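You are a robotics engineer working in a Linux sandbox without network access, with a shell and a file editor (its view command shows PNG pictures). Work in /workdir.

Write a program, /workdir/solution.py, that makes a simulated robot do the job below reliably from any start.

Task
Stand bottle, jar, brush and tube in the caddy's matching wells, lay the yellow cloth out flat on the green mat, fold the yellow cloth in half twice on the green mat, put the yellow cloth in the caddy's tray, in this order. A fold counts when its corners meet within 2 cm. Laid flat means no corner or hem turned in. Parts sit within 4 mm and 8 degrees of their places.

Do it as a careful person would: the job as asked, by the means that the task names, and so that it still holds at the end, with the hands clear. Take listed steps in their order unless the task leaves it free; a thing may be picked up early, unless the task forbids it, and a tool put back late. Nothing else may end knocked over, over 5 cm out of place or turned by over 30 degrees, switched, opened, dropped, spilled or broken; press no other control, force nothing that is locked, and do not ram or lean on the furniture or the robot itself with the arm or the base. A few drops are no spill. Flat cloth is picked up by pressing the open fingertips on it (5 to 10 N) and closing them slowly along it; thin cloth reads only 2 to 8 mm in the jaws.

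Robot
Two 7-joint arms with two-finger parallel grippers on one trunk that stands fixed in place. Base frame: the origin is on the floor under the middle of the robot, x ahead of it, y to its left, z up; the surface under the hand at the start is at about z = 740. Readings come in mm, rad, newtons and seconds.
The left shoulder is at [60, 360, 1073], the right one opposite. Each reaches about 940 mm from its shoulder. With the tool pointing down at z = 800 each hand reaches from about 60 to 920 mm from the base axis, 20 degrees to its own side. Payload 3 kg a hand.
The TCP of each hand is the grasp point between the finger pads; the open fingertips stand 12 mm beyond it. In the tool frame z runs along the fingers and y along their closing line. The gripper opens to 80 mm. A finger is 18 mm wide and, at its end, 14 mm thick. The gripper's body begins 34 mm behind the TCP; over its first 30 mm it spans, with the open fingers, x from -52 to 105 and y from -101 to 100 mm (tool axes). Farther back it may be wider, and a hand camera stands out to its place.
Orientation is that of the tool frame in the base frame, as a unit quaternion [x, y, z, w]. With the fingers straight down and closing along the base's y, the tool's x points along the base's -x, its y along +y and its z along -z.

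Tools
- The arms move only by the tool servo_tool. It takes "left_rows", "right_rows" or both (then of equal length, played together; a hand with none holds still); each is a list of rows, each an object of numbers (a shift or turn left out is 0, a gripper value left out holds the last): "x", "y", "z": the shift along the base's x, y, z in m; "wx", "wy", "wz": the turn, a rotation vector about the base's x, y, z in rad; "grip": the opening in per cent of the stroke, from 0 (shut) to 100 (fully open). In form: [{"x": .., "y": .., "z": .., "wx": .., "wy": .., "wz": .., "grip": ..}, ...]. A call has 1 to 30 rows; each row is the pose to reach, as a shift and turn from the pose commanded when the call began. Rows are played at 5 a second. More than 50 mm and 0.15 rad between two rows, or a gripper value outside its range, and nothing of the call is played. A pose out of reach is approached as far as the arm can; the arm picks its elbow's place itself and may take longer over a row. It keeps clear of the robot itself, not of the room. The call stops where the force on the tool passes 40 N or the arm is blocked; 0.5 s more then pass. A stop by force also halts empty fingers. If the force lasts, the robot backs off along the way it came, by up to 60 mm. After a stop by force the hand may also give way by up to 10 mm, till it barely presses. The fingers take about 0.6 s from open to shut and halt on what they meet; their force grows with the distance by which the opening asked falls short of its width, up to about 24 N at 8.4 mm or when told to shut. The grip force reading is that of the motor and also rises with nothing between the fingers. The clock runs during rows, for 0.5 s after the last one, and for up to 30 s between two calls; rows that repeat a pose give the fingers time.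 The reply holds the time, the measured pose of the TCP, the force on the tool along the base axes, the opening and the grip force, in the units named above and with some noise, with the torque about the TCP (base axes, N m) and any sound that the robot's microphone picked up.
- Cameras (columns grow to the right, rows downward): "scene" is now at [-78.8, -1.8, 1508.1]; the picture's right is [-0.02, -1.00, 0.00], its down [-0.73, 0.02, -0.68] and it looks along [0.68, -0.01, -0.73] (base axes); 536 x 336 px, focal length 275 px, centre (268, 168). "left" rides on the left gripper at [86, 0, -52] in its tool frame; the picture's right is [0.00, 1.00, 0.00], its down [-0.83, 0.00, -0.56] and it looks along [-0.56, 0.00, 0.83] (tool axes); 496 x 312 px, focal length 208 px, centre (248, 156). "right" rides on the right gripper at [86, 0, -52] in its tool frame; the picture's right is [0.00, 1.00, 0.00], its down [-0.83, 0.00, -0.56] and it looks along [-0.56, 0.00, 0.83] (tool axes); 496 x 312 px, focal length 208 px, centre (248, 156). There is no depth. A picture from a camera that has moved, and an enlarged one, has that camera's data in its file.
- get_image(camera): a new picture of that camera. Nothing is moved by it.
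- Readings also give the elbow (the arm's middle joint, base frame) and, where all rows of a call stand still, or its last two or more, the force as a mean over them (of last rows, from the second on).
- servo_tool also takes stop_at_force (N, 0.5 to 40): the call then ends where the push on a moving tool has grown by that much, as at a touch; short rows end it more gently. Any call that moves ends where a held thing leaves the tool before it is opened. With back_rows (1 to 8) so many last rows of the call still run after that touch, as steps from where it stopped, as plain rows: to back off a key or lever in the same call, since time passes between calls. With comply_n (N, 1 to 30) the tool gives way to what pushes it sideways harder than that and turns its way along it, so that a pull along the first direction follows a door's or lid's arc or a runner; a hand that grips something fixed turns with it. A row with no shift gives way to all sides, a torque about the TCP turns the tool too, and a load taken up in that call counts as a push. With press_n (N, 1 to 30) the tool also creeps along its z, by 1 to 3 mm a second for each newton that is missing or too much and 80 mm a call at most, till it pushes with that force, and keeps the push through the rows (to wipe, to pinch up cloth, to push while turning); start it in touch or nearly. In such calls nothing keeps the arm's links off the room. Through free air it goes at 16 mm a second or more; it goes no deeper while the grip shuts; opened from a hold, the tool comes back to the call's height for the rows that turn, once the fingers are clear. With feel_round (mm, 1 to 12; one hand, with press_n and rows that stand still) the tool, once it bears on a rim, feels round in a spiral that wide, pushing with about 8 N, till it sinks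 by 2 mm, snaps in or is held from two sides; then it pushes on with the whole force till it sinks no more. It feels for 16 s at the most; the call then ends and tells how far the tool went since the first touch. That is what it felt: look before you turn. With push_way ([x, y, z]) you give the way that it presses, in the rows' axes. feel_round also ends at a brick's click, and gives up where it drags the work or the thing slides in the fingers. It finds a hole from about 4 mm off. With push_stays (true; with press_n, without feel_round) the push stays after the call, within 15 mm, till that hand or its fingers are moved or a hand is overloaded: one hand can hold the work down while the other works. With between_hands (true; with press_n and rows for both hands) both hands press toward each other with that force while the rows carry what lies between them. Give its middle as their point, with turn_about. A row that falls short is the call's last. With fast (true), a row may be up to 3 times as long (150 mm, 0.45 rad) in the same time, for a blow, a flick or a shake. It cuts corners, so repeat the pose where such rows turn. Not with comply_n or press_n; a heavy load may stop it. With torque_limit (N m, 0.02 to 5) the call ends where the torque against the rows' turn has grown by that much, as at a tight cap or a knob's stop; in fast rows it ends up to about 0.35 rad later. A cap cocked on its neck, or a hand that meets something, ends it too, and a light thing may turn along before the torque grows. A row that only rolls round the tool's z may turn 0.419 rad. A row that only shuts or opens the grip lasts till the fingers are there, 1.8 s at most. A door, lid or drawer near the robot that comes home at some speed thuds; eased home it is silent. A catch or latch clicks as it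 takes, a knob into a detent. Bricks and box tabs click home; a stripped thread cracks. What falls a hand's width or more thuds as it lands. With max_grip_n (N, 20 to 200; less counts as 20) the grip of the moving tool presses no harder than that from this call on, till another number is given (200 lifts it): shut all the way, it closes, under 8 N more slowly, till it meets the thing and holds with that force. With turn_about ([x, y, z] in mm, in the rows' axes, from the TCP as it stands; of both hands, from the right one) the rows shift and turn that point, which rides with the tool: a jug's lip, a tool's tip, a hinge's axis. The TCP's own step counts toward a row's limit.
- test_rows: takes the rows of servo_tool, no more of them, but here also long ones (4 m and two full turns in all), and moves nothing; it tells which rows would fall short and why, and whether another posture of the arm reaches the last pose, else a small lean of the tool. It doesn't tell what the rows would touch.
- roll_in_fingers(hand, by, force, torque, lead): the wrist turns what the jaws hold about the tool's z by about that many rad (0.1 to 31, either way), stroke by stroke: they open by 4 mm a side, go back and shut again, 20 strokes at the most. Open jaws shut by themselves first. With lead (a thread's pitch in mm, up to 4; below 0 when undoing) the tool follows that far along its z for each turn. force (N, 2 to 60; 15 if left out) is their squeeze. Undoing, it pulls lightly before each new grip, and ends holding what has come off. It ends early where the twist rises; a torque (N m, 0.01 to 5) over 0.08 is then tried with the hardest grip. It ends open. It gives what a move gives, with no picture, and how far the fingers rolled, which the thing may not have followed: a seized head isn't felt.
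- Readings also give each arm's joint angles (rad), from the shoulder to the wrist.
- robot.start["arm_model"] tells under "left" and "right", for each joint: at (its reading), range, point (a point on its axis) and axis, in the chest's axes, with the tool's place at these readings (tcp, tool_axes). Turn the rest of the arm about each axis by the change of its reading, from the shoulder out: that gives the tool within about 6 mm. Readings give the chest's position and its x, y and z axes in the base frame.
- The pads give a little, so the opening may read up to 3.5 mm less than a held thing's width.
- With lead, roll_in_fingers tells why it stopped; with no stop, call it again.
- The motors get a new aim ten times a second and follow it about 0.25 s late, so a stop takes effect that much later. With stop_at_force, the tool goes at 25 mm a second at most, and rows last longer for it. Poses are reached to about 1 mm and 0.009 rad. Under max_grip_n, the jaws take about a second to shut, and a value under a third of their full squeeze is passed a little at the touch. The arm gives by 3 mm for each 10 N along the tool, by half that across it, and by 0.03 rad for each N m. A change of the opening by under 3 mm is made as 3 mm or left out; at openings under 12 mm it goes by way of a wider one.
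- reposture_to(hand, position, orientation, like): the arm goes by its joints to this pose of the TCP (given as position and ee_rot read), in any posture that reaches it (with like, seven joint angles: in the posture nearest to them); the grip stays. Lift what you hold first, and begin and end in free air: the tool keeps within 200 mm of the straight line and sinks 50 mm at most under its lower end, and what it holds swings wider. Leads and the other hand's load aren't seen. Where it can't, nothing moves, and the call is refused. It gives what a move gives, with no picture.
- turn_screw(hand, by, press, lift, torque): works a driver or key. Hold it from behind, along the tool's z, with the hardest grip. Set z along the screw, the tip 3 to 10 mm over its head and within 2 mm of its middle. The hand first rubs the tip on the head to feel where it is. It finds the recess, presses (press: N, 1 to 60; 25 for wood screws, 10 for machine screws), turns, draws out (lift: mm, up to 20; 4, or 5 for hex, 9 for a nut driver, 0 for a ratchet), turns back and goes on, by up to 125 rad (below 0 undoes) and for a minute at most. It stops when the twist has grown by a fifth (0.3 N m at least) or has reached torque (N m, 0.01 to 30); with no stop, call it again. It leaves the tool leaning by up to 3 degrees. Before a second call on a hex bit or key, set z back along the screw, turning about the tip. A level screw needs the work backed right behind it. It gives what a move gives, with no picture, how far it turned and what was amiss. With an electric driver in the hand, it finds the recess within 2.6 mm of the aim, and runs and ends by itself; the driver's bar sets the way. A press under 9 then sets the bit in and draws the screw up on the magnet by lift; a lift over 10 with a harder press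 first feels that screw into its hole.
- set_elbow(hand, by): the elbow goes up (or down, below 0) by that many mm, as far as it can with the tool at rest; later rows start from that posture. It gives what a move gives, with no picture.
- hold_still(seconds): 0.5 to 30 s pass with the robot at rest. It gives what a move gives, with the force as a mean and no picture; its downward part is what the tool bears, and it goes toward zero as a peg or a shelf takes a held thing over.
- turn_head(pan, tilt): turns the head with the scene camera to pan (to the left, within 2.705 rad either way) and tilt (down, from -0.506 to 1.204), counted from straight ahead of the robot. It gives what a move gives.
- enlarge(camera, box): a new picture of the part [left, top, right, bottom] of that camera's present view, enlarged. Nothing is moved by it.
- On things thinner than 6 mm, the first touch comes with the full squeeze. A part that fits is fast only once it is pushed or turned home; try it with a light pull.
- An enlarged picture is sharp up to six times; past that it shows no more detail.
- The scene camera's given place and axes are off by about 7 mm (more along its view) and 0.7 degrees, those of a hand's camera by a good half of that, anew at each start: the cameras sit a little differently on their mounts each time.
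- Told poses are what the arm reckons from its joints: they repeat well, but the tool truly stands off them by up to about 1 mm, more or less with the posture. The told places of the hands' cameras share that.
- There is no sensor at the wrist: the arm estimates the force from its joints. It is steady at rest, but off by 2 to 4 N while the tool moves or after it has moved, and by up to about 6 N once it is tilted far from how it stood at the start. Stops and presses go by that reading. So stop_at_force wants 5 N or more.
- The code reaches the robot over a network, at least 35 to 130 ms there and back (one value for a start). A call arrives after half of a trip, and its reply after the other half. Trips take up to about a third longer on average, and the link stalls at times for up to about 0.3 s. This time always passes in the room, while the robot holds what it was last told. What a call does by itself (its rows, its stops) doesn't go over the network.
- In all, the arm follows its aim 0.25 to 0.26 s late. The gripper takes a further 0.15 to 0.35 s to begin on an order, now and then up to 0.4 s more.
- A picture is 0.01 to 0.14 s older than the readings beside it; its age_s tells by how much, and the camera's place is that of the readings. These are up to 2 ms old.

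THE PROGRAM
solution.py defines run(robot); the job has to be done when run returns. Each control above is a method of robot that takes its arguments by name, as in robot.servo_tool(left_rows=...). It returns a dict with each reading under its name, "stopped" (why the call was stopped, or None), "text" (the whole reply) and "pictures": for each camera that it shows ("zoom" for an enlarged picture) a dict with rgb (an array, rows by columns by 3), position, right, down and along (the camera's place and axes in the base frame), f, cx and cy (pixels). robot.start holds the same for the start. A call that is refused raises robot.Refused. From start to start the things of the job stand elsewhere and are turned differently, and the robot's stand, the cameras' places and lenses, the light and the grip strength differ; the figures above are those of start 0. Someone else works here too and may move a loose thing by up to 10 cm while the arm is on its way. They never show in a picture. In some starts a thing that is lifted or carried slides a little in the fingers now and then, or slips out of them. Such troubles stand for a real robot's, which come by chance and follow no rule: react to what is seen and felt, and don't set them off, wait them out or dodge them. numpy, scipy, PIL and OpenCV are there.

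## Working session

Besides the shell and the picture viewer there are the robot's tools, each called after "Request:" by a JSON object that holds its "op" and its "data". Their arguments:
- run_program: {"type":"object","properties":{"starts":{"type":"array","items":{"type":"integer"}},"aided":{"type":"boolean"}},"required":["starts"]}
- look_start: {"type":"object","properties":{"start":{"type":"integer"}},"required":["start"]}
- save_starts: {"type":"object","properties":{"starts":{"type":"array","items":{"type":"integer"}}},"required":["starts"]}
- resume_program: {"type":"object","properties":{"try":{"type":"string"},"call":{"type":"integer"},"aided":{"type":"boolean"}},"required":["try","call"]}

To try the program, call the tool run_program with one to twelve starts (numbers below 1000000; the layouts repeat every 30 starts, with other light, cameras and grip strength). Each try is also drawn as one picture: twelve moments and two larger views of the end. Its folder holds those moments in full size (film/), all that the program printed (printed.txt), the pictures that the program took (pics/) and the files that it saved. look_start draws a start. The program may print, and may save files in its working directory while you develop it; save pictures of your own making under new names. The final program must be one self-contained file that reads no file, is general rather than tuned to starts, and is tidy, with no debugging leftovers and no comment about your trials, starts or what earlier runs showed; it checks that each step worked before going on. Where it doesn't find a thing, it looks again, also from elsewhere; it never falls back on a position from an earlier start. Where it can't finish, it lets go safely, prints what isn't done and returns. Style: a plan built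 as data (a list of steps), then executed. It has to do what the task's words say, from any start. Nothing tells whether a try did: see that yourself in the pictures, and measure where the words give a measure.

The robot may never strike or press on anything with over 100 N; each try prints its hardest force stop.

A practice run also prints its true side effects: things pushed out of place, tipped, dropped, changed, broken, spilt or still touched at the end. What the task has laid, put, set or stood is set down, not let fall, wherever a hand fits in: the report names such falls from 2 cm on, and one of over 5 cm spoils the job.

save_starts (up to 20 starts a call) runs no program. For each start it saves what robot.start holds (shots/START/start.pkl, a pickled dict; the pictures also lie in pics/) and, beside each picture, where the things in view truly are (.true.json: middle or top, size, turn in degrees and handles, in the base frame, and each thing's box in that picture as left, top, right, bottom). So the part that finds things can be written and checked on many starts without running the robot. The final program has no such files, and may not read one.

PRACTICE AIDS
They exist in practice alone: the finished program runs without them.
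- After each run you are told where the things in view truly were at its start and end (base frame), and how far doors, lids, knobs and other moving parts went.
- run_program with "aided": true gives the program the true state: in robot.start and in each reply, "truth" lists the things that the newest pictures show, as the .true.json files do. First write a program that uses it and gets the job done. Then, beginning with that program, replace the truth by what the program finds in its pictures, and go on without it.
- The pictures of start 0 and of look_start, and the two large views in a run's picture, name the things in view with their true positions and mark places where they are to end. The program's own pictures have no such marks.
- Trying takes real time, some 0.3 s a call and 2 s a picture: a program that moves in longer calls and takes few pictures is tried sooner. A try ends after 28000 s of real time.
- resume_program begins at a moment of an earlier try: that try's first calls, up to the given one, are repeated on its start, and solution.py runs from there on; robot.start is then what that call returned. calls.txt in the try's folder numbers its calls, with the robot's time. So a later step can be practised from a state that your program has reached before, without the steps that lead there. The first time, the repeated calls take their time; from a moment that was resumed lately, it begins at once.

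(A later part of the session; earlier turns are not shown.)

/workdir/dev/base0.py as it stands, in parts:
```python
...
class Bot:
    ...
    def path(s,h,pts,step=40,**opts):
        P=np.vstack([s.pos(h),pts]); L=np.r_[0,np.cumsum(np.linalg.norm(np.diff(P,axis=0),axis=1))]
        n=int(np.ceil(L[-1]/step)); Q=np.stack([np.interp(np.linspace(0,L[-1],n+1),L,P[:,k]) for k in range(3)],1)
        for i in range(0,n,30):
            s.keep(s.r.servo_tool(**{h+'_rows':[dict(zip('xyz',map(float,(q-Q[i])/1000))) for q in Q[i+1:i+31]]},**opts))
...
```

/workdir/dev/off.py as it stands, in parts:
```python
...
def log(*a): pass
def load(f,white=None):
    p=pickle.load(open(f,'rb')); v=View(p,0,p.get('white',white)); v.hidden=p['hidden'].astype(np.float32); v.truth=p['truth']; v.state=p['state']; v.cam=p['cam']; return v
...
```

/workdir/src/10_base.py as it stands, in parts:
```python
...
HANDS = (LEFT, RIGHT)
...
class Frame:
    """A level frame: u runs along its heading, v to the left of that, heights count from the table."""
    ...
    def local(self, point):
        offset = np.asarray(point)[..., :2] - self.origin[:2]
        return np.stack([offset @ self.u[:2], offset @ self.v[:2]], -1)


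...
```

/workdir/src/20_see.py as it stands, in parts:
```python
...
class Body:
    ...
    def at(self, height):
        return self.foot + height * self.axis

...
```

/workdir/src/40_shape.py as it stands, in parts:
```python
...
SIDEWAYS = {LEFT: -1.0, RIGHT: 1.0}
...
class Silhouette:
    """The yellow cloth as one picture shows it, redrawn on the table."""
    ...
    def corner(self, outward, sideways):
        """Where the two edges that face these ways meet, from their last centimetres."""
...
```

```bash
cd /workdir; cat dev/dbg.py; ls dev; cat dev/fq.py; cat dev/off.py | head -60
```

```text
import pickle, os, sys
LOG=open('log.txt','w'); SHOTS=[]; DBG={'truth':None,'n':0}
def log(*a): print(*[np.round(x,1).tolist() if isinstance(x,np.ndarray) else round(float(x),2) if isinstance(x,(float,np.floating)) else x for x in a],file=LOG,flush=True)
CALLS=open('trace.txt','w')
def trace(arms,rows,options):
    R=arms.readings
    print(R['time'],len(next(iter(rows.values()))),options or '',*[f"{h[0]} {R[h+'_position']} F{R[h+'_wrist_force']} w{R[h+'_gripper_width']} g{R[h+'_grip_force']}" for h in rows],R['stopped'] or '',file=CALLS,flush=True)
    if R['stopped']: log('STOP',R['time'],R['stopped'][:90])
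    elif 'short' in R['text']: log('TEXT',R['time'],[l for l in R['text'].splitlines() if 'short' in l][0][:250])
def keep(arms,camera,view):
    DBG['n']+=1; os.makedirs('views',exist_ok=True)
    pickle.dump(dict(rgb=view.rgb.astype(np.uint8),hidden=view.hidden>0,position=view.position,right=view.axes[0],down=view.axes[1],along=view.axes[2],f=view.focal,cx=view.centre[0],cy=view.centre[1],white=view.white,cam=camera,truth=DBG['truth'],
        state={k:v for k,v in arms.readings.items() if k not in('pictures','text','arm_model')}),open('views/%03d.pkl'%DBG['n'],'wb'))
class Spy:
    def __init__(s,r): s._r=r; s.start=r.start; s.Refused=r.Refused; DBG['truth']=r.start.get('truth')
    def __getattr__(s,k):
        f=getattr(s._r,k)
        def g(**a):
            rep=f(**a)
            if k in('get_image','enlarge'): DBG['truth']=rep.get('truth')
            return rep
        return g
def true(name):
    t=_true(name)
    return t if t is None or 'cloth' in name or 'tray' in name else {k:t[k] for k in('centre','tilt','yaw')}
def _true(name):
    for t in DBG['truth'] or []:
        if name in t['name']: return t
def true_cloth(mat,tag=''):
    t=true('yellow cloth')
    if t: c=np.array(t['own_corners']); log('  TRUE',tag,'#%d'%DBG['n'],np.c_[mat.local(c),c[:,2]-740].round().astype(int).tolist(),t['lies_open'],t['top_z']-740); return c
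def save(name,im): cv2.imwrite(name+'.png',np.clip(im,0,255).astype(np.uint8)[...,::-1] if im.ndim==3 else np.clip(im,0,255).astype(np.uint8))
import traceback
def meet(tc):
    d=np.linalg.norm(tc[:,None]-tc[None],axis=2); return np.sort([d[i,j] for i in range(4) for j in range(i)]).round()
def shape(f):
    m=f.bench.mat; t=true('yellow cloth'); tc=np.array(t['own_corners']) if t else None
    try: c=f.cloth.quadrilateral()
    except Setback: log(' shape none',round(f.cloth.area/100)); return
    c=np.roll(c,-np.argmin(c@(m.u+m.v)),0)
    off=np.linalg.norm(c[:,None,:2]-tc[None,:,:2],axis=2).min(1) if t else np.zeros(0)
    log(' shape',m.local(c).round(),'sides',np.linalg.norm(c-np.roll(c,-1,0),axis=1).round(),'stray',round(f.cloth.strays(c)),'gaps',f.cloth.gaps(c).round(),'trueoff',off.round(),'meet',meet(tc) if t else [],'area',round(f.cloth.area/100))
def setback(name,e):
    log('SETBACK',DBG['bench'].arms.readings['time'],name[:22],':',str(e)[:70],[fr.name for fr in traceback.extract_tb(sys.exc_info()[2])][1:4])
def done(name,arms): log('DONE',arms.readings['time'],name)
def prepare(robot):
    DBG['sid']=start_id(robot); globals().update(VARIANT(DBG['sid'])); log('VARIANT',DBG['sid'],VARIANT(DBG['sid'])); return Spy(robot)
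def trimmed(plan,bench,folding):
    DBG['bench']=bench
    return [s for s in plan if (ITEMS_TOO or 'well' not in s.name) and (CLOTH_TOO or 'cloth' not in s.name)]
def swing_test(f,samples):
    if not SWING or DBG.get('swung'): return
    DBG['swung']=1; f.arms.follow({h:p[:3] for h,p in samples.items()},fast=True); log('SWING t0',f.arms.readings['time'])
    for k in range(10):
        r=f.arms.robot.get_image(camera='scene'); t=true('yellow cloth')
        if t: c=np.array(t['own_corners']); c=c[np.argsort(c[:,2])[:2]]; log('SWING',r.get('time'),f.bench.mat.local(c)[:,1].round(),(c[:,2]-740).round())
    f.arms.move({h:p[0] for h,p in samples.items()},step=15,gently=True); f.arms.rest(3.0)
SWING=False; ITEMS_TOO=True; CLOTH_TOO=True
def VARIANT(s): return {}
def shake_test(f,lane,span): pass
SKIP=()
def trimmed(plan,bench,folding):
    DBG['bench']=bench
    for s in plan:
        if any(s.name.startswith(k) if k[-1]!='$' else s.name==k[:-1] for k in SKIP):
            def once(s=s,act=s.act): s.act=act
            s.act=once
    return [s for s in plan if (ITEMS_TOO or 'well' not in s.name) and (CLOTH_TOO or 'cloth' not in s.name)]
FROM=None; TRIES=1
def trimmed(plan,bench,folding):
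    DBG['bench']=bench
    if FROM:
        i=[s.name for s in plan].index(FROM); rest=[replace(s,tries=TRIES,builds_on_last=False) for s in plan[i:-1]]
        return [plan[0],plan[5]]+rest
    return [s for s in plan if (ITEMS_TOO or 'well' not in s.name) and (CLOTH_TOO or 'cloth' not in s.name)]
def close_ups(f,hand,k):
    c=f.corners(f.cloth)[k]; f.cameras.look(hand,circle(c,45)); true_cloth(f.bench.mat,'closeup')
LOOPS=0
_trimmed=trimmed
def trimmed(plan,bench,folding):
    p=_trimmed(plan,bench,folding)
    return p+[replace(s) for k in range(LOOPS) for s in plan[5:12]]
ORACLE=(13.5,22)
def oracle(f,stage):
    t=true('yellow cloth'); tc=np.array(t['own_corners']) if t else np.zeros((4,3)); m=meet(tc); n0=DBG['n']
    fr=f.bench.mat if stage<3 else Frame(f.bench.caddy.origin,f.bench.caddy.angle+np.pi/2); hand=RIGHT if stage<3 else LEFT
    key=tuple(tc.round().ravel())
    if DBG.get('key')!=key:
        DBG['key']=key
        q=f.cloth.quadrilateral(); q=np.roll(q,-np.argmin(q@(fr.u+fr.v)),0)
        for k,su in ((0,-1),(1,1)):
            out=unit(su*fr.u-fr.v)
            with suppress(Setback):
                f.bench.travel({hand:reaching(hand,pose(level(q[k],TABLE+(115 if stage<3 else 140))+(55 if stage<3 else 40)*out,yaw_choices(hand,q[k],heading(-out))[0]))})
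                f.cameras.look(hand,circle(q[k]-12*out,42))
        log('CHECK',stage,n0,DBG['n'],m)
    if stage==1 and m[1]>ORACLE[0] or stage==2 and m[-1]>ORACLE[1]: raise Setback('oracle')
def snap(f,tag,cams=()):
    n0=DBG['n']+1
    for c in cams or ['scene']: f.cameras.look(c)
    true_cloth(f.bench.mat,tag); log(' snap',tag,'#%d'%n0,f.arms.readings['time'],'w',*[f.arms.width(h) for h in HANDS],'g',*[f.arms.squeeze(h) for h in HANDS])
def close_ups(f,hand,*ks):
    with suppress(Setback):
        for k in ks:
            c=f.corners(f.cloth)[k]; f.cameras.look(hand,circle(c,40)); true_cloth(f.bench.mat,'closeup')
air.py
arms.py
base0.py
build.sh
callof.py
cc.py
chain.py
cu.py
dbg.py
ed.py
edge.py
f1.py
f2.py
f3.py
f4.py
f5.py
fd.py
first.py
fo.py
fq.py
hand.py
ids.py
ik.py
last.sh
lay.py
lib1.py
lib2.py
mock.py
mock_script.py
mock_script_full.py
mock_script_iron.py
off.py
old
pads.py
pm.py
pushed.py
pv.py
px.py
sets.py
sheet.py
si.py
stub.py
sum.py
throws.py
tucks.py
tz.py
vc.py
vn.py
vo.py
vs.py
vt.py
vv.py
x_clamp.py
x_cloth.py
x_data.py
x_drop.py
x_edge.py
x_flat.py
x_fold.py
x_fold2.py
x_gap.py
x_iron.py
x_items.py
x_lib.py
x_pinch.py
x_reach.py
x_rest.py
x_rub.py
x_shake.py
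x_tray.py
x_unfold.py
# dev/fq.py RUN..: outline figures of the survey after each fold against the true meets
import sys,re; sys.path.insert(0,'/workdir/dev')
from off import *
rows=[]
for run in sys.argv[1:]:
  for d in sorted(glob.glob(f'/workdir/runs/{run}_*')):
    armed=False
    for l in open(d+'/log.txt'):
        w=l.split()
        if l.startswith('mat '): m=re.findall(r'-?[\d.]+',l); mat=Frame(np.array([float(m[0]),float(m[1]),740]),np.radians(float(m[3])))
        if l.startswith(' snap folded'): armed=True
        if 'TRUE intray' in l: armed=False
        if armed and 'TRUE survey' in l:
            armed=False; n=int(w[2][1:]); v=load(d+'/views/%03d.pkl'%n); tc=np.array(true(v,'yellow cloth')['own_corners'])
            me=np.sort([np.linalg.norm(tc[i]-tc[j]) for i in range(4) for j in range(i)]); st=1 if me[-1]>200 else 2
            try:
                s=Silhouette(v,mat.at(-150,-80),300,0.5,4); q=s.quadrilateral()
            except Setback: print(d,n,'none'); continue
            q=np.roll(q,-np.argmin(q@(mat.u+mat.v)),0); poly=q[:,:2].astype(np.float32)
            dist=np.array([cv2.pointPolygonTest(poly,(float(x),float(y)),True) for x,y,_ in s.outline])
            near=[np.linalg.norm(s.outline-c,axis=1)<40 for c in q]
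            e=me[1] if st==1 else me[-1]
            rows.append((st,e,f"{st} {d.split('/')[-1]:12} #{n:<4} err {e:3.0f} sides {np.linalg.norm(q-np.roll(q,-1,0),axis=1).round()} gaps {s.gaps(q)[2:].round(1)} in {np.array([dist[k].max() for k in near[2:]]).round(1)} out {np.array([-dist[k].min() for k in near[2:]]).round(1)} stray {np.abs(dist).max():.1f} area {s.area/100:.0f}"))
for r in sorted(rows): print(r[2])
# offline helpers: from off import *
import glob,pickle,os,sys
_src=''.join(open(f).read() for f in sorted(glob.glob('/workdir/src/*.py')))
exec(_src)
np.set_printoptions(precision=1,suppress=True,linewidth=170)
def log(*a): pass
def load(f,white=None):
    p=pickle.load(open(f,'rb')); v=View(p,0,p.get('white',white)); v.hidden=p['hidden'].astype(np.float32); v.truth=p['truth']; v.state=p['state']; v.cam=p['cam']; return v
def true(v,name):
    for t in v.truth or []:
        if name in t['name']: return t
def save(name,im): cv2.imwrite('/workdir/tmp/'+name+'.png',np.clip(im,0,255).astype(np.uint8)[...,::-1] if im.ndim==3 else np.clip(im,0,255).astype(np.uint8))
def tile(ims,cols,name='s',w=None):
    ims=[np.dstack([i]*3) if i.ndim==2 else i for i in ims]
    if w: ims=[cv2.resize(np.float32(i),(w,int(w*i.shape[0]/i.shape[1])),interpolation=cv2.INTER_AREA if w<i.shape[1] else cv2.INTER_CUBIC) for i in ims]
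    H=max(i.shape[0] for i in ims); W=max(i.shape[1] for i in ims); out=np.zeros((H*-(-len(ims)//cols),W*cols,3))
    for k,i in enumerate(ims): out[k//cols*H:k//cols*H+i.shape[0],k%cols*W:k%cols*W+i.shape[1]]=i
    save(name,out)
```

```bash
cd /workdir; cat src/20_see.py | sed -n 1,140p
```

```text
# ---------------------------------------------------------------- the things and how they look

# A tone gives the three figures of View.tones in the shade and in the light, and their spread.
GREEN = (-1.1, -0.55, -0.18), (-0.8, -0.55, -0.18), (0.75, 0.17, 0.15)
SLATE = (-0.55, -0.06, 0.08), (-0.35, -0.06, 0.08), (0.2, 0.04, 0.04)
BLUE = (-1.4, -0.3, 0.36), (-0.6, -0.44, 0.52), (0.45, 0.09, 0.09)
MILKY = (-0.9, -0.015, 0.0), (0.15, -0.01, 0.03), (0.25, 0.03, 0.03)
AMBER = (-1.6, 0.22, -0.18), (-0.85, 0.39, -0.7), (0.35, 0.06, 0.09)
CHARCOAL = (-1.9, 0.0, 0.05), (-1.0, -0.03, 0.07), (0.25, 0.045, 0.045)
RED = (-1.5, 0.85, 0.04), (-0.7, 1.0, -0.05), (0.4, 0.22, 0.1)
BRISTLE = (-2.0, 0.16, -0.17), (-1.0, 0.17, -0.18), (0.3, 0.06, 0.07)
PALE_BLUE = (-1.0, -0.28, 0.17), (0.05, -0.22, 0.15), (0.3, 0.06, 0.04)
WHITE = (-0.5, -0.03, 0.04), (0.25, -0.01, 0.03), (0.2, 0.03, 0.03)

FLOOR, RIM = 4.0, 22.0
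TRAY_HALF = 108.5
CADDY_MIDDLE, CADDY_HALF = (0.0, 35.0), (110.0, 145.0)
LEAST_SCORE, GOOD_SCORE = 0.045, 0.17
ROUND = np.linspace(0, 2 * np.pi, 48, endpoint=False)


@dataclass(frozen=True)
class Item:
    """A round thing. Heights count from its foot; its well is given in the tray's frame."""
    name: str
    parts: tuple        # (lower height, upper height, radius, tone), the most telling part first
    grip_height: float
    side_grips: tuple   # the heights at which it can be gripped while it lies
    sway: float         # let go with this tilt, it settles upright
    well: tuple
    well_radius: float
    well_score: float   # what its top scores at least when it stands in its well

    @property
    def height(self):
        return max(part[1] for part in self.parts)

    @property
    def radius(self):
        return max(part[2] for part in self.parts)

    @property
    def top(self):
        """The item with its highest part alone."""
        return replace(self, parts=(max(self.parts, key=lambda part: part[1]),))


BOTTLE = Item("bottle", ((73, 88, 10.3, BLUE), (0, 64, 18.0, MILKY)),
              62, (54, 42, 28), 0.14, (-83.0, 145.0), 21.6, 0.36)
JAR = Item("jar", ((0, 33, 21.5, AMBER), (33, 43, 22.0, CHARCOAL)),
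           40, (32, 24, 16), 0.42, (-19.2, 145.0), 25.7, 0.45)
BRUSH = Item("brush", ((0, 43, 13.8, RED), (52, 78, 12.0, BRISTLE)),
             44, (35, 24, 14), 0.14, (41.6, 145.0), 17.7, 0.42)
TUBE = Item("tube", ((0, 23, 10.7, PALE_BLUE), (23, 57, 10.7, PALE_BLUE), (57, 69, 11.0, WHITE)),
            66, (57, 46, 32, 18), 0.05, (90.6, 145.0), 14.3, 0.28)
ITEMS = (BOTTLE, JAR, BRUSH, TUBE)


def circle(centre, radius):
    return np.asarray(centre, float) + radius * np.stack([np.cos(ROUND), np.sin(ROUND), 0 * ROUND], -1)[:, :len(centre)]


@dataclass
class Body:
    """An item where it stands or lies, and how well the pictures bear that out."""
    item: Item
    foot: np.ndarray
    axis: np.ndarray
    score: float = 1.0

    def at(self, height):
        return self.foot + height * self.axis

    @property
    def middle(self):
        return self.at(self.item.height / 2)

    @property
    def tilt(self):
        return float(np.arccos(np.clip(self.axis[2], -1, 1)))

    @property
    def stands(self):
        """Whether it stands upright on the table or the caddy's floor."""
        return self.tilt < 0.01 and self.foot[2] < TABLE + (FLOOR + RIM) / 2

    @cached_property
    def outline(self):
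        turn = Rotation.from_rotvec(self.tilt * np.cross(UP, towards(heading(self.axis))))
        return self.foot + turn.apply(np.vstack([circle(height * UP, radius)[::3]
                                                 for *ends, radius, _ in self.item.parts for height in ends]))

    @property
    def bottom(self):
        return self.outline[:, 2].min() - TABLE

    def distance(self, points):
        along = (points - self.foot) @ self.axis
        aside = np.linalg.norm(np.cross(points - self.foot, self.axis), axis=-1)
        return min(np.max([aside - radius, -along, along - min(high + 9, self.item.height)], 0).min()
                   for _, high, radius, _ in self.item.parts)

    def carried(self, start, end):
        """Where it gets to in a hand that goes from one pose to the other."""
        turn = rotation(end) * rotation(start).inv()
        return Body(self.item, end[:3] + turn.apply(self.foot - start[:3]), turn.apply(self.axis))


def best_cell(score):
    """The column and row of the highest score, and that score."""
    row, column = np.unravel_index(np.argmax(score), score.shape)
    return (column, row), float(score[row, column])


def find_mat(view):
    """The frame of the mat, with u along its length to the robot's right, and its half length and width."""
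    grid = Grid(Frame(np.array([700.0, 0.0]), 0.0), 800, 2.0)
    green = ndimage.binary_opening(view.sample(view.likeness(GREEN), grid.points(0)) > 0.1, np.ones((3, 3)))
    patch = largest_patch(ndimage.binary_closing(green, np.ones((5, 5))))
    if patch.sum() * grid.cell ** 2 < 1e5:
        raise Setback("the green mat is not in sight")
    middle, size, degrees = cv2.minAreaRect(np.argwhere(patch)[:, ::-1].astype(np.float32))
    angle = np.radians(degrees) + (np.pi / 2 if size[1] > size[0] else 0)
    return Frame(grid.place(middle), angle % np.pi - np.pi), np.sort(size)[::-1] * grid.cell / 2


def find_brink(views, mat, mat_half):
    """The v of the table's edge: the clearest line between plain greys that runs before the mat."""
    steps, contrast = np.arange(-80.0, -8.0, 0.5) - mat_half[1], 0
    for view in views:
        points = mat.at(*np.meshgrid(mat.local(view.position)[0] + np.arange(-200.0, 201.0, 2.0), steps))
        tones = view.sample(view.tones, points)
        is_plain = view.shows(points) & (np.abs(tones[..., 1:]).max(2) < 0.25)
        change = np.linalg.norm(ndimage.gaussian_filter(tones, (2, 2, 0), order=(1, 0, 0)), axis=2)
        contrast += (np.minimum(change, 0.08) * ndimage.binary_erosion(is_plain, np.ones((9, 9)), border_value=1)).mean(1)
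    log(" brink", steps[np.argmax(contrast)], contrast.max() * 1000, 1000 * contrast[np.abs(steps - steps[np.argmax(contrast)]) > 4].max(), 1000 * np.median(contrast))  #D
    if contrast.max() < 2 * np.median(contrast):
        raise Setback("the table's edge is not in sight")
    return steps[np.argmax(contrast)]
```

```bash
cd /workdir; cat > dev/hv.py <<'EOF'
# dev/hv.py: hem ends of find_ends offline with the present Silhouette, against truth
import sys,re; sys.path.insert(0,'/workdir/dev')
from off import *
rows=[]
for run in sys.argv[1:]:
  for d in sorted(glob.glob(f'/workdir/runs/{run}_*')):
    L=open(d+'/log.txt').read().splitlines()
    for i,l in enumerate(L):
        if l.startswith('mat '): m=re.findall(r'-?[\d.]+',l); mat=Frame(np.array([float(m[0]),float(m[1]),740]),np.radians(float(m[3])))
        if l.startswith(' hem [['):
            ends=np.array(eval(l[5:])); t=L[i+1]
            if 'TRUE hem' not in t: continue
            n=int(t.split()[2][1:]); tc=np.array(eval(t[t.index('[['):t.index(']]')+2]))
            out=[]
            for k,hand in enumerate(HANDS):
                v=load(d+'/views/%03d.pkl'%(n-3+k))
                try:
                    c=Silhouette(v,mat.at(*ends[k]),80,0.5,6).corner(-mat.v,SIDEWAYS[hand]*mat.u); out.append(mat.local(c))
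                except Setback as e: out.append(np.array([np.nan]*2))
            out=np.array(out); dd=np.abs(out-ends).max()
            if dd>6 or np.isnan(dd): print(d.split('/')[-1],n-3,'was',ends.round().tolist(),'now',out.round().tolist(),'true',tc[:,:2].tolist())
            rows.append(dd)
print(len(rows),np.nanmedian(rows))
EOF
python dev/hv.py 057
```

```text
057_start40 84 was [[-196.0, -184.0], [-81.0, -183.0]] now [[-228.0, -187.0], [-83.0, -184.0]] true [[-90, 111], [-92, 109], [-88, -177], [-89, -183]]
057_start40 217 was [[-202.0, -171.0], [-85.0, -178.0]] now [[-235.0, -177.0], [-88.0, -178.0]] true [[-90, -175], [-97, -177], [-97, -175], [-95, -175]]
057_start46 116 was [[-206.0, -183.0], [-84.0, -179.0]] now [[-233.0, -184.0], [-86.0, -180.0]] true [[-92, 116], [-105, 112], [-94, -179], [-89, -180]]
057_start48 100 was [[-207.0, -168.0], [-84.0, -182.0]] now [[-237.0, -177.0], [-87.0, -182.0]] true [[-91, -182], [-103, -178], [-93, -168], [-103, -177]]
057_start54 227 was [[-236.0, -167.0], [-87.0, -177.0]] now [[-234.0, -173.0], [-89.0, -177.0]] true [[-94, -178], [-96, -165], [-100, -174], [-100, -173]]
47 2.564829752656344
```

```bash
cd /workdir; python dev/fq.py 054 057
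```

```text
1 057_start39  #84   err   4 sides [298. 146. 295. 147.] gaps [1.  0.3] in [ 0.6 -0.2] out [4.3 4.8] stray 4.8 area 437
1 057_start34  #141  err   5 sides [300. 146. 292. 150.] gaps [0.9 2.3] in [1.1 1.6] out [3.2 3.1] stray 3.2 area 439
1 057_start39  #203  err   5 sides [297. 145. 291. 149.] gaps [3.2 1.9] in [2.6 1.2] out [4.2 1.2] stray 4.2 area 435
1 057_start38  #84   err   5 sides [299. 147. 294. 143.] gaps [1.6 2.6] in [1.3 2.4] out [1.3 2.3] stray 2.5 area 432
1 054_start1   #143  err   7 sides [297. 147. 299. 145.] gaps [2.1 0.4] in [2.4 0.9] out [2.8 4.2] stray 4.2 area 439
1 057_start40  #76   err   8 sides [299. 145. 294. 146.] gaps [0.7 4. ] in [0.5 2.7] out [6.3 4. ] stray 8.5 area 434
1 057_start42  #102  err   8 sides [295. 144. 295. 146.] gaps [2.8 4.2] in [1.8 2.9] out [3.1 2.3] stray 3.1 area 431
1 057_start54  #92   err   8 sides [299. 148. 287. 146.] gaps [0.9 1.7] in [0.6 1.4] out [1.5 1. ] stray 3.4 area 431
1 054_start7   #93   err   9 sides [298. 142. 291. 146.] gaps [0.8 1.4] in [0.2 1.2] out [3.5 1.5] stray 5.2 area 429
1 054_start8   #64   err   9 sides [296. 147. 293. 145.] gaps [2.1 2.7] in [1.8 2.2] out [2.  0.7] stray 4.5 area 432
1 054_start17  #142  err   9 sides [300. 144. 292. 149.] gaps [1.  0.3] in [1.1 0.8] out [2.1 1.7] stray 2.1 area 436
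1 054_start2   #137  err  11 sides [300. 148. 294. 148.] gaps [1.4 0.6] in [0.  0.3] out [6.5 2.9] stray 6.5 area 444
1 054_start20  #74   err  12 sides [298. 148. 293. 147.] gaps [1.7 1.3] in [1.2 1.3] out [1.  2.3] stray 4.3 area 439
1 054_start6   #166  err  12 sides [297. 149. 290. 144.] gaps [3.7 0.2] in [2.9 0.2] out [2.1 5.8] stray 5.8 area 431
1 054_start1   #73   err  12 sides [299. 147. 294. 147.] gaps [1.7 3.5] in [1.3 3.3] out [1.3 1. ] stray 3.9 area 438
1 054_start6   #79   err  13 sides [298. 146. 292. 145.] gaps [2.  0.3] in [1.6 0.6] out [0.8 1.4] stray 2.8 area 434
1 057_start48  #67   err  13 sides [299. 146. 298. 146.] gaps [8.5 0.3] in [6.5 0.2] out [2.  3.3] stray 6.5 area 439
1 057_start46  #108  err  14 sides [301. 146. 288. 148.] gaps [0.9 1.3] in [2.  2.5] out [1.9 2.6] stray 6.8 area 433
1 057_start54  #194  err  15 sides [300. 147. 289. 144.] gaps [1.  0.1] in [0.6 1.8] out [6.6 0.9] stray 10.5 area 430
1 057_start35  #142  err  15 sides [295. 142. 288. 146.] gaps [3.  0.8] in [0.1 1.6] out [5.1 1.7] stray 14.7 area 418
1 057_start45  #110  err  16 sides [298. 146. 292. 146.] gaps [1.2 0.3] in [0.6 0.9] out [5.8 5.4] stray 5.8 area 436
1 054_start14  #62   err  17 sides [297. 145. 301. 145.] gaps [10.1  1.2] in [9.2 1.7] out [0.9 2.7] stray 9.2 area 436
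1 054_start14  #148  err  18 sides [297. 144. 297. 148.] gaps [7.1 1.4] in [5.5 1.1] out [2.9 2.4] stray 5.5 area 437
1 054_start3   #103  err  23 sides [299. 148. 292. 146.] gaps [0.7 2.9] in [0.8 2.4] out [1.7 5.9] stray 5.9 area 436
1 057_start40  #184  err  23 sides [295. 148. 293. 147.] gaps [0.7 0.6] in [0.1 1. ] out [3.5 1.9] stray 4.0 area 437
1 057_start57  #69   err  23 sides [297. 141. 294. 148.] gaps [4.8 1.2] in [4.6 0.7] out [11.   2.4] stray 11.0 area 432
1 054_start0   #110  err  28 sides [298. 146. 290. 145.] gaps [1.8 0.4] in [-0.4  1.8] out [8.1 1.3] stray 8.8 area 431
1 057_start48  #193  err  32 sides [298. 164. 293. 143.] gaps [5.  3.4] in [4.7 3.4] out [5.  1.3] stray 6.0 area 454
2 054_start2   #153  err   7 sides [154. 147. 148. 153.] gaps [0.8 1.4] in [1.7 1.1] out [1.8 2.3] stray 2.3 area 228
2 057_start34  #163  err   7 sides [152. 150. 148. 147.] gaps [3.7 0.2] in [2.5 0.2] out [0.6 2.7] stray 2.7 area 224
2 057_start39  #225  err   7 sides [153. 150. 150. 152.] gaps [0.9 0.5] in [1.2 1.6] out [0.8 4.2] stray 4.2 area 229
2 054_start8   #80   err   8 sides [152. 151. 149. 147.] gaps [5.1 1. ] in [3.7 0.3] out [1.  8.1] stray 8.1 area 227
2 057_start45  #132  err   8 sides [152. 146. 147. 150.] gaps [2.8 0.9] in [1.9 0.9] out [0.7 1.5] stray 1.9 area 222
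2 057_start40  #206  err   8 sides [151. 145. 147. 150.] gaps [0.1 0.3] in [0.1 0.5] out [3.6 2.1] stray 3.6 area 222
2 054_start6   #95   err   9 sides [154. 151. 147. 146.] gaps [4.1 0.3] in [2.8 0.3] out [1.8 3. ] stray 3.0 area 225
2 057_start35  #164  err  10 sides [156. 145. 154. 147.] gaps [3.6 0.6] in [2.5 0.2] out [2.1 7.1] stray 7.1 area 228
2 054_start17  #158  err  12 sides [154. 144. 150. 149.] gaps [3.9 2. ] in [3.  0.8] out [0.7 4.3] stray 4.3 area 224
2 057_start42  #124  err  12 sides [154. 149. 151. 145.] gaps [3.8 0.3] in [3.  0.2] out [1.5 3. ] stray 3.0 area 226
2 057_start39  #106  err  13 sides [150. 151. 150. 151.] gaps [3.5 0.6] in [2.6 0.9] out [0.3 1.2] stray 2.8 area 227
2 057_start54  #216  err  13 sides [155. 134. 154. 152.] gaps [0.7 1.7] in [0.8 1.6] out [1.5 3.1] stray 5.1 area 222
2 054_start7   #109  err  13 sides [154. 146. 151. 150.] gaps [2.8 0.4] in [2.1 0.3] out [1.9 3.8] stray 3.8 area 227
2 054_start20  #90   err  13 sides [154. 145. 150. 149.] gaps [1.  0.6] in [1.1 0.3] out [1.5 6.8] stray 6.8 area 225
2 057_start54  #114  err  14 sides [153. 145. 152. 148.] gaps [4. 0.] in [3.6 0.3] out [4.3 1.5] stray 4.3 area 225
2 057_start38  #106  err  14 sides [151. 150. 154. 147.] gaps [6.1 0.1] in [4.5 0.3] out [4.3 4.6] stray 4.6 area 229
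2 054_start0   #126  err  14 sides [153. 145. 148. 151.] gaps [0.5 1.2] in [0.4 0.9] out [2.2 1.2] stray 3.5 area 223
2 054_start1   #159  err  14 sides [152. 149. 149. 147.] gaps [2.2 0.1] in [1.5 0.6] out [0.5 1.1] stray 1.8 area 223
2 057_start48  #89   err  16 sides [155. 148. 153. 145.] gaps [4.2 0.6] in [3.4 0.1] out [2.  4.3] stray 4.3 area 226
2 054_start1   #89   err  18 sides [150. 147. 152. 149.] gaps [2.5 0.2] in [1.8 0.6] out [0.7 5.1] stray 5.1 area 226
2 054_start6   #182  err  24 sides [154. 143. 148. 153.] gaps [4.3 0.4] in [4.3 0.4] out [6.3 4.4] stray 6.3 area 225
2 054_start3   #119  err  26 sides [151. 147. 149. 151.] gaps [5.3 0.8] in [5.3 0.3] out [2.8 2.7] stray 5.3 area 225
2 057_start57  #91   err  33 sides [151. 147. 151. 149.] gaps [2.9 1.3] in [2.  0.5] out [1.5 2.9] stray 2.9 area 226
2 054_start14  #78   err  34 sides [158. 142. 165. 146.] gaps [4.  7.2] in [3.2 6. ] out [3.2 3.1] stray 6.0 area 233
2 057_start46  #130  err  42 sides [160. 145. 186. 160.] gaps [ 0.4 32.1] in [ 1.4 24.1] out [3.8 0.3] stray 24.1 area 252
2 057_start48  #215  err 175 sides [164. 143. 162. 151.] gaps [2.3 2.3] in [2.  1.7] out [3.  0.8] stray 3.8 area 241
```

```bash
cd /workdir; cat dev/fd.py; python dev/fd.py 057 40 48 57 | cut -c1-170
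```

```text
# dev/fd.py RUN [starts]: true corners through each fold, in a fixed order (near l, near r, far r, far l)
import sys,re,glob,ast,numpy as np
for d in sorted(glob.glob(f'/workdir/runs/{sys.argv[1]}_*'),key=lambda d:int(re.findall(r'start(\d+)',d)[0])):
    s=d.split('start')[-1]
    if sys.argv[2:] and s not in sys.argv[2:]: continue
    L=open(d+'/log.txt').read().split('\n')
    for i,l in enumerate(L):
        if l.startswith(' hem'):
            T={}; far=[]
            for k in L[i+1:i+24]:
                if 'TRUE' in k and k.split()[1] not in T: T[k.split()[1]]=(np.array(ast.literal_eval(re.search(r'\[\[.*\]\]',k)[0])),k.split()[2])
                if k.startswith(' far'): far.append(ast.literal_eval(re.search(r'\[.*\]',k)[0]))
                if k.startswith(' snap folded') or k.startswith('SETBACK'): break
            if 'folded' not in T: continue
            c=T['hem'][0]; o=np.argsort(c[:,1]); near=sorted(o[:2],key=lambda j:c[j,0]); fr=sorted(o[2:],key=lambda j:c[j,0])
            f=lambda t,idx:' '.join('%d,%d,%d'%tuple(T[t][0][j]) for j in idx)
            print(f"{s} {T['hem'][1]} seen {np.round(ast.literal_eval(l[5:])).astype(int).tolist()} true {f('hem',near)} | slid {f('slid',near)} | shut {f('shut',near)} | apex {f('apex',near)}")
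            print(f"     far seen {np.round(far).astype(int).tolist()} true {f('apex',fr)} | down {f('down',near)} / {f('down',fr)} | end {f('folded',near)} / {f('folded',fr)}")
40 #65 seen [[-269, -167], [17, -164]] true -267,-158,12 13,-161,2 | slid -289,-228,6 -10,-228,-6 | shut -289,-228,15 -10,-229,15 | apex -289,-185,161 -10,-186,161
     far seen [[-298, -28], [-4, -32]] true -292,-31,9 -8,-31,1 | down -293,-34,28 -15,-40,28 / -294,-14,2 -7,-22,1 | end -296,-14,4 -12,-4,7 / -299,-14,1 -7,-5,1
40 #173 seen [[-271, -153], [17, -164]] true -267,-158,1 21,-159,1 | slid -289,-210,-24 -1,-224,-12 | shut -287,-212,3 -7,-229,16 | apex -288,-185,142 -7,-186,161
     far seen [[-303, -32], [-10, -26]] true -300,-33,5 -13,-23,1 | down -298,-43,9 -17,-33,30 / -301,-12,5 -11,-12,1 | end -300,-24,23 -14,-10,7 / -301,-11,4 -12,-11,1
40 #195 seen [[-239, -185], [-81, -183]] true -87,-182,1 -86,-181,7 | slid -88,-229,-15 -88,-233,-3 | shut -92,-233,17 -93,-234,18 | apex -93,-188,164 -94,-188,165
     far seen [[-237, -33], [-81, -32]] true -99,-34,22 -86,-33,4 | down -92,-45,37 -93,-44,37 / -86,-26,5 -88,-27,3 | end -88,-25,10 -88,-19,5 / -86,-26,6 -88,-27,2
40 #231 seen [[-240, -189], [-88, -187]] true -99,-188,7 -99,-186,2 | slid -96,-229,-18 -95,-219,-26 | shut -96,-227,12 -97,-220,7 | apex -97,-159,200 -97,-159,192
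     far seen [] true -102,-157,209 -95,-159,206 | down -370,-108,32 -370,-106,23 / -375,-108,41 -367,-109,37 | end -368,-128,7 -371,-130,7 / -372,-129,14 -365,-127,8
48 #56 seen [[-267, -171], [21, -159]] true -267,-164,11 19,-157,5 | slid -284,-229,0 1,-219,4 | shut -283,-228,15 0,-220,9 | apex -284,-185,160 1,-185,153
     far seen [[-304, -28], [-12, -19]] true -305,-30,2 -16,-16,1 | down -294,-35,29 -12,-28,18 / -309,-13,5 -18,-8,1 | end -296,-14,3 -10,-16,3 / -309,-11,1 -17,-6,1
48 #78 seen [[-240, -181], [-83, -186]] true -98,-185,2 -88,-178,1 | slid -96,-227,-8 -87,-221,-8 | shut -100,-231,19 -90,-223,13 | apex -100,-185,164 -91,-185,157
     far seen [[-244, -22], [-92, -28]] true -97,-34,3 -94,-21,1 | down -107,-42,37 -98,-43,30 / -93,-27,3 -88,-16,1 | end -101,-16,10 -92,-26,11 / -92,-26,3 -88,-15,1
48 #103 seen [[-207, -168], [-84, -182]] true -103,-178,3 -91,-182,1 | slid -117,-225,-14 -105,-227,-16 | shut -120,-230,-12 -110,-231,-16 | apex -232,-211,113 -240,-204,
     far seen [] true -111,-150,154 -98,-158,203 | down -449,-116,7 -476,-115,5 / -402,-42,30 -371,-103,36 | end -450,-117,7 -474,-117,5 / -402,-42,32 -369,-122,6
48 #110 seen [[-262, -241], [-100, -230]] true -124,-234,-6 -120,-224,-18 | slid -105,-238,-8 -102,-227,-20 | shut -111,-243,11 -105,-240,-1 | apex -111,-150,154 -232,-21
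     far seen [] true -98,-158,203 -240,-204,118 | down -402,-42,30 -449,-116,7 / -371,-103,36 -476,-115,5 | end -402,-42,32 -450,-117,7 / -369,-122,6 -474,-117,5
48 #182 seen [[-258, -167], [29, -155]] true -255,-167,1 28,-151,1 | slid -286,-223,-11 0,-220,-1 | shut -283,-228,16 -2,-221,10 | apex -284,-185,161 -2,-185,153
     far seen [[-294, -20], [-3, -12]] true -293,-23,1 -6,-12,5 | down -285,-27,29 -4,-21,19 / -298,-3,1 -12,17,6 | end -285,-10,16 -2,-7,3 / -298,-1,1 -11,23,4
48 #204 seen [[-244, -184], [-76, -179]] true -107,-182,3 -76,-175,4 | slid -109,-230,-12 -78,-227,-10 | shut -110,-235,7 -83,-229,16 | apex -144,-140,105 -83,-185,162
     far seen [[-231, -32], [-80, -38]] true -95,-44,17 -84,-30,1 | down -233,-104,12 -78,-52,34 / -93,-40,12 -84,-25,1 | end -233,-105,11 -74,-33,4 / -92,-36,5 -84,-24,1
48 #229 seen [[-240, -183], [-78, -184]] true -93,-183,5 -86,-173,1 | slid -95,-232,-2 -87,-221,-6 | shut -101,-238,14 -91,-222,12 | apex -102,-161,211 -91,-156,195
     far seen [] true -190,-154,41 -103,-157,189 | down -373,-108,43 -363,-100,29 / -462,6,5 -374,-99,23 | end -373,-126,11 -368,-124,5 / -457,10,5 -374,-112,11
57 #58 seen [[-268, -173], [13, -163]] true -275,-163,2 10,-159,3 | slid -288,-233,0 -9,-228,-3 | shut -292,-229,15 -10,-228,15 | apex -292,-185,161 -11,-186,159
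     far seen [[-303, -29], [-12, -29]] true -299,-31,1 -30,-45,1 | down -303,-36,28 -22,-36,28 / -303,-14,1 -28,-32,0 | end -305,-9,3 -19,-8,9 / -305,-4,1 -27,-28,1
57 #80 seen [[-228, -185], [-79, -181]] true -101,-164,1 -84,-177,9 | slid -104,-209,-12 -90,-228,-2 | shut -108,-214,6 -92,-228,15 | apex -109,-187,144 -93,-187,160
     far seen [[-237, -27], [-84, -35]] true -91,-29,3 -88,-29,1 | down -110,-53,17 -94,-49,32 / -88,-24,3 -85,-25,1 | end -107,-42,18 -89,-27,5 / -88,-23,3 -86,-24,1
57 #105 seen [[-240, -178], [-79, -178]] true -87,-175,1 -87,-172,3 | slid -88,-226,-16 -87,-225,-11 | shut -90,-229,15 -90,-229,17 | apex -89,-159,203 -90,-158,202
     far seen [] true -109,-156,188 -92,-158,201 | down -361,-106,37 -361,-105,36 / -381,-101,24 -364,-105,36 | end -353,-134,5 -354,-127,7 / -369,-120,28 -356,-126,11
```

```bash
cd /workdir; grep -n -B2 -A1 "sharp" runs/057_start57/log.txt | grep -A3 "#5[2-6]" | cut -c1-230; for r in 054 057; do for d in runs/${r}_*; do grep -B3 "^DONE.*lay the cloth" $d/log.txt | grep -E "shape|sharp" | sed 's/.*sides/sides/; s/meet.*area/area/' | paste - - | sed "s|^|${d#runs/} |"; done; done | cut -c1-220; cat dev/cc.py; sed -n 1,40p dev/ik.py
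```

```text
134-  TRUE survey #54 [[-297, 111, 1], [-275, -163, 2], [10, -159, 3], [-26, 114, 1]] 0.95 13.0
135- shape [[-271.0, -176.0], [11.0, -161.0], [-8.0, 132.0], [-299.0, 115.0]] sides [283.0, 293.0, 292.0, 292.0] stray 10 gaps [9.0, 5.0, 14.0, 5.0] trueoff [13.0, 2.0, 26.0, 5.0] meet [271.0, 275.0, 275.0, 285.0, 372.0, 409.0] ar
136: sharp [69.8, 71.9, 66.7, 64.6]
137-DONE 359.6 lay the cloth out flat on the mat
054_start0 sides [287.0, 291.0, 298.0, 282.0] stray 7 gaps [4.0, 4.0, 0.0, 6.0] trueoff [10.0, 4.0, 4.0, 7.0] area 841	 sharp [71.9, 75.5, 69.8, 74.5]
054_start1 sides [293.0, 294.0, 290.0, 296.0] stray 11 gaps [9.0, 5.0, 5.0, 11.0] trueoff [6.0, 6.0, 5.0, 10.0] area 859	 sharp [67.2, 72.4, 67.7, 69.3]
054_start1 sides [287.0, 292.0, 297.0, 283.0] stray 8 gaps [3.0, 7.0, 1.0, 2.0] trueoff [11.0, 7.0, 5.0, 5.0] area 847	 sharp [69.8, 70.3, 75.0, 75.0]
054_start14 sides [284.0, 289.0, 290.0, 290.0] stray 7 gaps [3.0, 6.0, 4.0, 2.0] trueoff [2.0, 9.0, 6.0, 13.0] area 836	 sharp [72.9, 71.4, 68.8, 74.5]
054_start14 sides [299.0, 291.0, 287.0, 287.0] stray 8 gaps [8.0, 9.0, 5.0, 2.0] trueoff [11.0, 8.0, 4.0, 5.0] area 850	 sharp [65.6, 70.3, 70.3, 69.8]
054_start17 sides [289.0, 288.0, 291.0, 294.0] stray 5 gaps [3.0, 6.0, 2.0, 2.0] trueoff [7.0, 12.0, 5.0, 9.0] area 848	 sharp [68.8, 77.1, 71.9, 69.3]
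054_start2 sides [294.0, 293.0, 294.0, 296.0] stray 5 gaps [2.0, 5.0, 2.0, 5.0] trueoff [3.0, 3.0, 1.0, 9.0] area 871	 sharp [70.8, 71.4, 78.6, 67.7]
054_start20 sides [293.0, 283.0, 294.0, 294.0] stray 7 gaps [7.0, 3.0, 3.0, 5.0] trueoff [13.0, 10.0, 3.0, 7.0] area 850	 sharp [74.0, 76.0, 69.3, 71.4]
054_start24 sides [295.0, 293.0, 287.0, 290.0] stray 7 gaps [6.0, 1.0, 3.0, 2.0] trueoff [9.0, 6.0, 15.0, 4.0] area 856	 sharp [70.8, 75.0, 74.0, 68.2]
054_start3 sides [297.0, 294.0, 291.0, 287.0] stray 9 gaps [11.0, 1.0, 3.0, 6.0] trueoff [15.0, 3.0, 11.0, 2.0] area 855	 sharp [71.4, 73.4, 67.2, 66.7]
054_start6 sides [299.0, 287.0, 281.0, 294.0] stray 8 gaps [8.0, 3.0, 7.0, 0.0] trueoff [5.0, 5.0, 7.0, 4.0] area 842	 sharp [70.8, 71.4, 76.0, 69.8]
054_start6 sides [290.0, 296.0, 288.0, 283.0] stray 11 gaps [8.0, 2.0, 11.0, 3.0] trueoff [9.0, 4.0, 7.0, 3.0] area 838	 sharp [71.9, 74.0, 69.8, 68.2]
054_start7 sides [289.0, 283.0, 288.0, 288.0] stray 8 gaps [2.0, 5.0, 2.0, 3.0] trueoff [3.0, 5.0, 5.0, 2.0] area 834	 sharp [72.9, 67.7, 68.2, 71.9]
054_start8 sides [288.0, 291.0, 292.0, 290.0] stray 4 gaps [5.0, 3.0, 4.0, 3.0] trueoff [4.0, 5.0, 4.0, 4.0] area 844	 sharp [71.4, 70.8, 71.9, 71.9]
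057_start34 sides [296.0, 291.0, 291.0, 301.0] stray 8 gaps [3.0, 9.0, 1.0, 2.0] trueoff [2.0, 6.0, 3.0, 17.0] area 870	 sharp [71.9, 81.2, 77.6, 70.3]
057_start35 sides [288.0, 284.0, 281.0, 299.0] stray 11 gaps [5.0, 9.0, 4.0, 5.0] trueoff [6.0, 7.0, 8.0, 9.0] area 828	 sharp [68.2, 81.2, 73.4, 75.0]
057_start38 sides [295.0, 287.0, 289.0, 296.0] stray 4 gaps [5.0, 4.0, 3.0, 3.0] trueoff [5.0, 3.0, 2.0, 3.0] area 854	 sharp [70.8, 72.4, 72.4, 69.3]
057_start39 sides [296.0, 291.0, 293.0, 293.0] stray 8 gaps [2.0, 4.0, 1.0, 3.0] trueoff [4.0, 2.0, 4.0, 4.0] area 868	 sharp [70.8, 66.1, 69.8, 73.4]
057_start39 sides [296.0, 289.0, 288.0, 295.0] stray 6 gaps [4.0, 2.0, 8.0, 3.0] trueoff [6.0, 1.0, 8.0, 7.0] area 857	 sharp [72.9, 66.1, 72.9, 69.3]
057_start40 sides [283.0, 290.0, 295.0, 293.0] stray 7 gaps [8.0, 7.0, 1.0, 7.0] trueoff [7.0, 4.0, 2.0, 11.0] area 845	 sharp [68.2, 69.8, 70.8, 66.1]
057_start40 sides [289.0, 294.0, 289.0, 288.0] stray 7 gaps [8.0, 3.0, 3.0, 0.0] trueoff [10.0, 10.0, 3.0, 8.0] area 844	 sharp [71.4, 72.9, 70.3, 70.8]
057_start42 sides [293.0, 286.0, 294.0, 294.0] stray 7 gaps [2.0, 2.0, 1.0, 4.0] trueoff [5.0, 1.0, 4.0, 8.0] area 858	 sharp [72.4, 65.6, 70.3, 71.9]
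057_start45 sides [294.0, 287.0, 290.0, 287.0] stray 7 gaps [0.0, 5.0, 1.0, 0.0] trueoff [4.0, 3.0, 0.0, 4.0] area 844	 sharp [69.8, 80.2, 73.4, 72.4]
057_start46 sides [291.0, 292.0, 286.0, 292.0] stray 7 gaps [7.0, 1.0, 5.0, 1.0] trueoff [7.0, 8.0, 7.0, 8.0] area 846	 sharp [69.3, 72.4, 66.1, 72.4]
057_start48 sides [291.0, 292.0, 294.0, 292.0] stray 7 gaps [8.0, 5.0, 5.0, 2.0] trueoff [8.0, 5.0, 3.0, 3.0] area 857	 sharp [68.8, 71.4, 67.2, 69.8]
057_start48 sides [288.0, 287.0, 291.0, 294.0] stray 6 gaps [2.0, 2.0, 1.0, 6.0] trueoff [8.0, 1.0, 1.0, 9.0] area 844	 sharp [71.4, 72.4, 72.4, 69.8]
057_start54 sides [295.0, 296.0, 286.0, 290.0] stray 6 gaps [3.0, 7.0, 4.0, 5.0] trueoff [2.0, 5.0, 8.0, 6.0] area 851	 sharp [69.8, 71.9, 69.8, 69.8]
057_start54 sides [291.0, 283.0, 288.0, 295.0] stray 10 gaps [6.0, 1.0, 5.0, 8.0] trueoff [6.0, 5.0, 4.0, 8.0] area 836	 sharp [71.4, 71.4, 70.3, 74.5]
057_start57 sides [283.0, 293.0, 292.0, 292.0] stray 10 gaps [9.0, 5.0, 14.0, 5.0] trueoff [13.0, 2.0, 26.0, 5.0] area 843	 sharp [69.8, 71.9, 66.7, 64.6]
057_start57 sides [288.0, 287.0, 289.0, 293.0] stray 7 gaps [9.0, 3.0, 2.0, 1.0] trueoff [8.0, 8.0, 5.0, 2.0] area 840	 sharp [67.7, 71.9, 71.4, 66.7]
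# dev/cc.py RUN start:n ... : rectified crops of the four corners of a survey
import sys,re; sys.path.insert(0,'/workdir/dev')
from off import *
ims=[]
for a in sys.argv[2:]:
    r,n=a.split(':'); d=f'/workdir/runs/{sys.argv[1]}_start{r}'
    for l in open(d+'/log.txt'):
        if l.startswith('mat '): m=re.findall(r'-?[\d.]+',l); mat=Frame(np.array([float(m[0]),float(m[1]),740]),np.radians(float(m[3])))
    v=load(d+'/views/%03d.pkl'%int(n)); tc=np.array(true(v,'yellow cloth')['own_corners'])
    s=Silhouette(v,mat.at(-150,0),300,1,2); q=s.quadrilateral(); q=np.roll(q,-np.argmin(q@(mat.u+mat.v)),0)
    for k,c in enumerate(q):
        g=Grid(Frame(c+18*unit(q.mean(0)-c),mat.angle+k*np.pi/2),32,.33); im=np.ascontiguousarray(v.sample(v.rgb,g.points(2))[::-1]); im=np.clip(im*190/np.percentile(im[...,0],90),0,255)
        t=tc[np.argmin(np.linalg.norm(tc-c,axis=1))]; p=(g.frame.local(v.on_level(v.project(t),742))+32)/.33
        cv2.circle(im,(int(p[0]),len(im)-int(p[1])),2,(255,0,0),-1); cv2.putText(im,f"{a} {'abcd'[k]} {apart(t,c):.0f} z{t[2]-740:.0f}",(2,14),0,.45,(255,0,255),1); ims.append(im)
tile(ims,8)
import pickle,numpy as np,sys
from scipy.spatial.transform import Rotation as Rot
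from scipy.optimize import least_squares
DOWN = Rot.from_quat([0, 1, 0, 0])
def rot_of(p): return Rot.from_rotvec([p[4], -p[3], 0]) * Rot.from_euler('z', p[5]) * DOWN
def pose(xyz, yaw, tilt=0.0, toward=0.0): return np.r_[xyz, tilt*np.cos(toward), tilt*np.sin(toward), yaw]
AM=pickle.load(open('/workdir/shots/0/start.pkl','rb'))['arm_model']
def rv(a,t):
    K=np.array([[0,-a[2],a[1]],[a[2],0,-a[0]],[-a[1],a[0],0]]); return np.eye(3)+np.sin(t)*K+(1-np.cos(t))*K@K
def fk(h,q,full=False):
    m=AM[h]; R=np.eye(3); t=np.zeros(3); P=[];A=[]
    for i in range(7):
        a=np.array(m['axis'][i]); a=a/np.linalg.norm(a); p=np.array(m['point'][i])+[0,0,1073]
        P.append(R@p+t); A.append(R@a)
        Ri=rv(a,q[i]-m['at'][i]); t=t+R@(p-Ri@p); R=R@Ri
    X=R@(np.array(m['tcp'])+[0,0,1073])+t; Rt=R@np.array(m['tool_axes']).T
    return (X,Rt,np.array(P),np.array(A)) if full else (X,Rt)
def ik(h,p,q0,it=40):
    lim=np.array(AM[h]['range']); q=np.array(q0,float); Rg=rot_of(p).as_matrix(); mid=lim.mean(1); half=(lim[:,1]-lim[:,0])/2
    for _ in range(it):
        X,R,P,A=fk(h,q,True); e=np.r_[(p[:3]-X)/300,Rot.from_matrix(Rg@R.T).as_rotvec()]
        J=np.vstack([np.cross(A,X-P).T/300,A.T]); Ji=J.T@np.linalg.inv(J@J.T+1e-3*np.eye(6))
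        g=-((q-mid)/half)**7*0.3
        dq=Ji@e+(np.eye(7)-np.linalg.pinv(J)@J)@g; dq*=min(1,0.2/np.abs(dq).max()); q=np.clip(q+dq,lim[:,0],lim[:,1])
    X,R=fk(h,q); return q,np.linalg.norm(X-p[:3]),np.linalg.norm(Rot.from_matrix(Rg@R.T).as_rotvec()),np.min(np.r_[q-lim[:,0],lim[:,1]-q])
def follow(h,ways,q=None,n=8):
    if q is None: q=np.array(AM[h]['at'])
    p=pose(fk(h,AM[h]['at'])[0],0)
    for w in ways:
        for t in np.linspace(0,1,n+1)[1:]: q,e,er,m=ik(h,p+(w-p)*t,q,8)
        p=w
    return ik(h,p,q,30)
U=np.array([.7071,-.7071,0]); V=np.array([.7071,.7071,0]); Z=np.array([0,0,1.])
def M(u,v,z): return np.array([827,-191,740.])+u*U+v*V+[0,0,z]
if __name__=='__main__':
  for h,azs in (('left',(-30,-60,-90,-120,-150)),('right',(20,50,80,110,140))):
    for z in (180,300):
      for tilt in (45,60,75,90):
        out=[]
        for az in azs:
```

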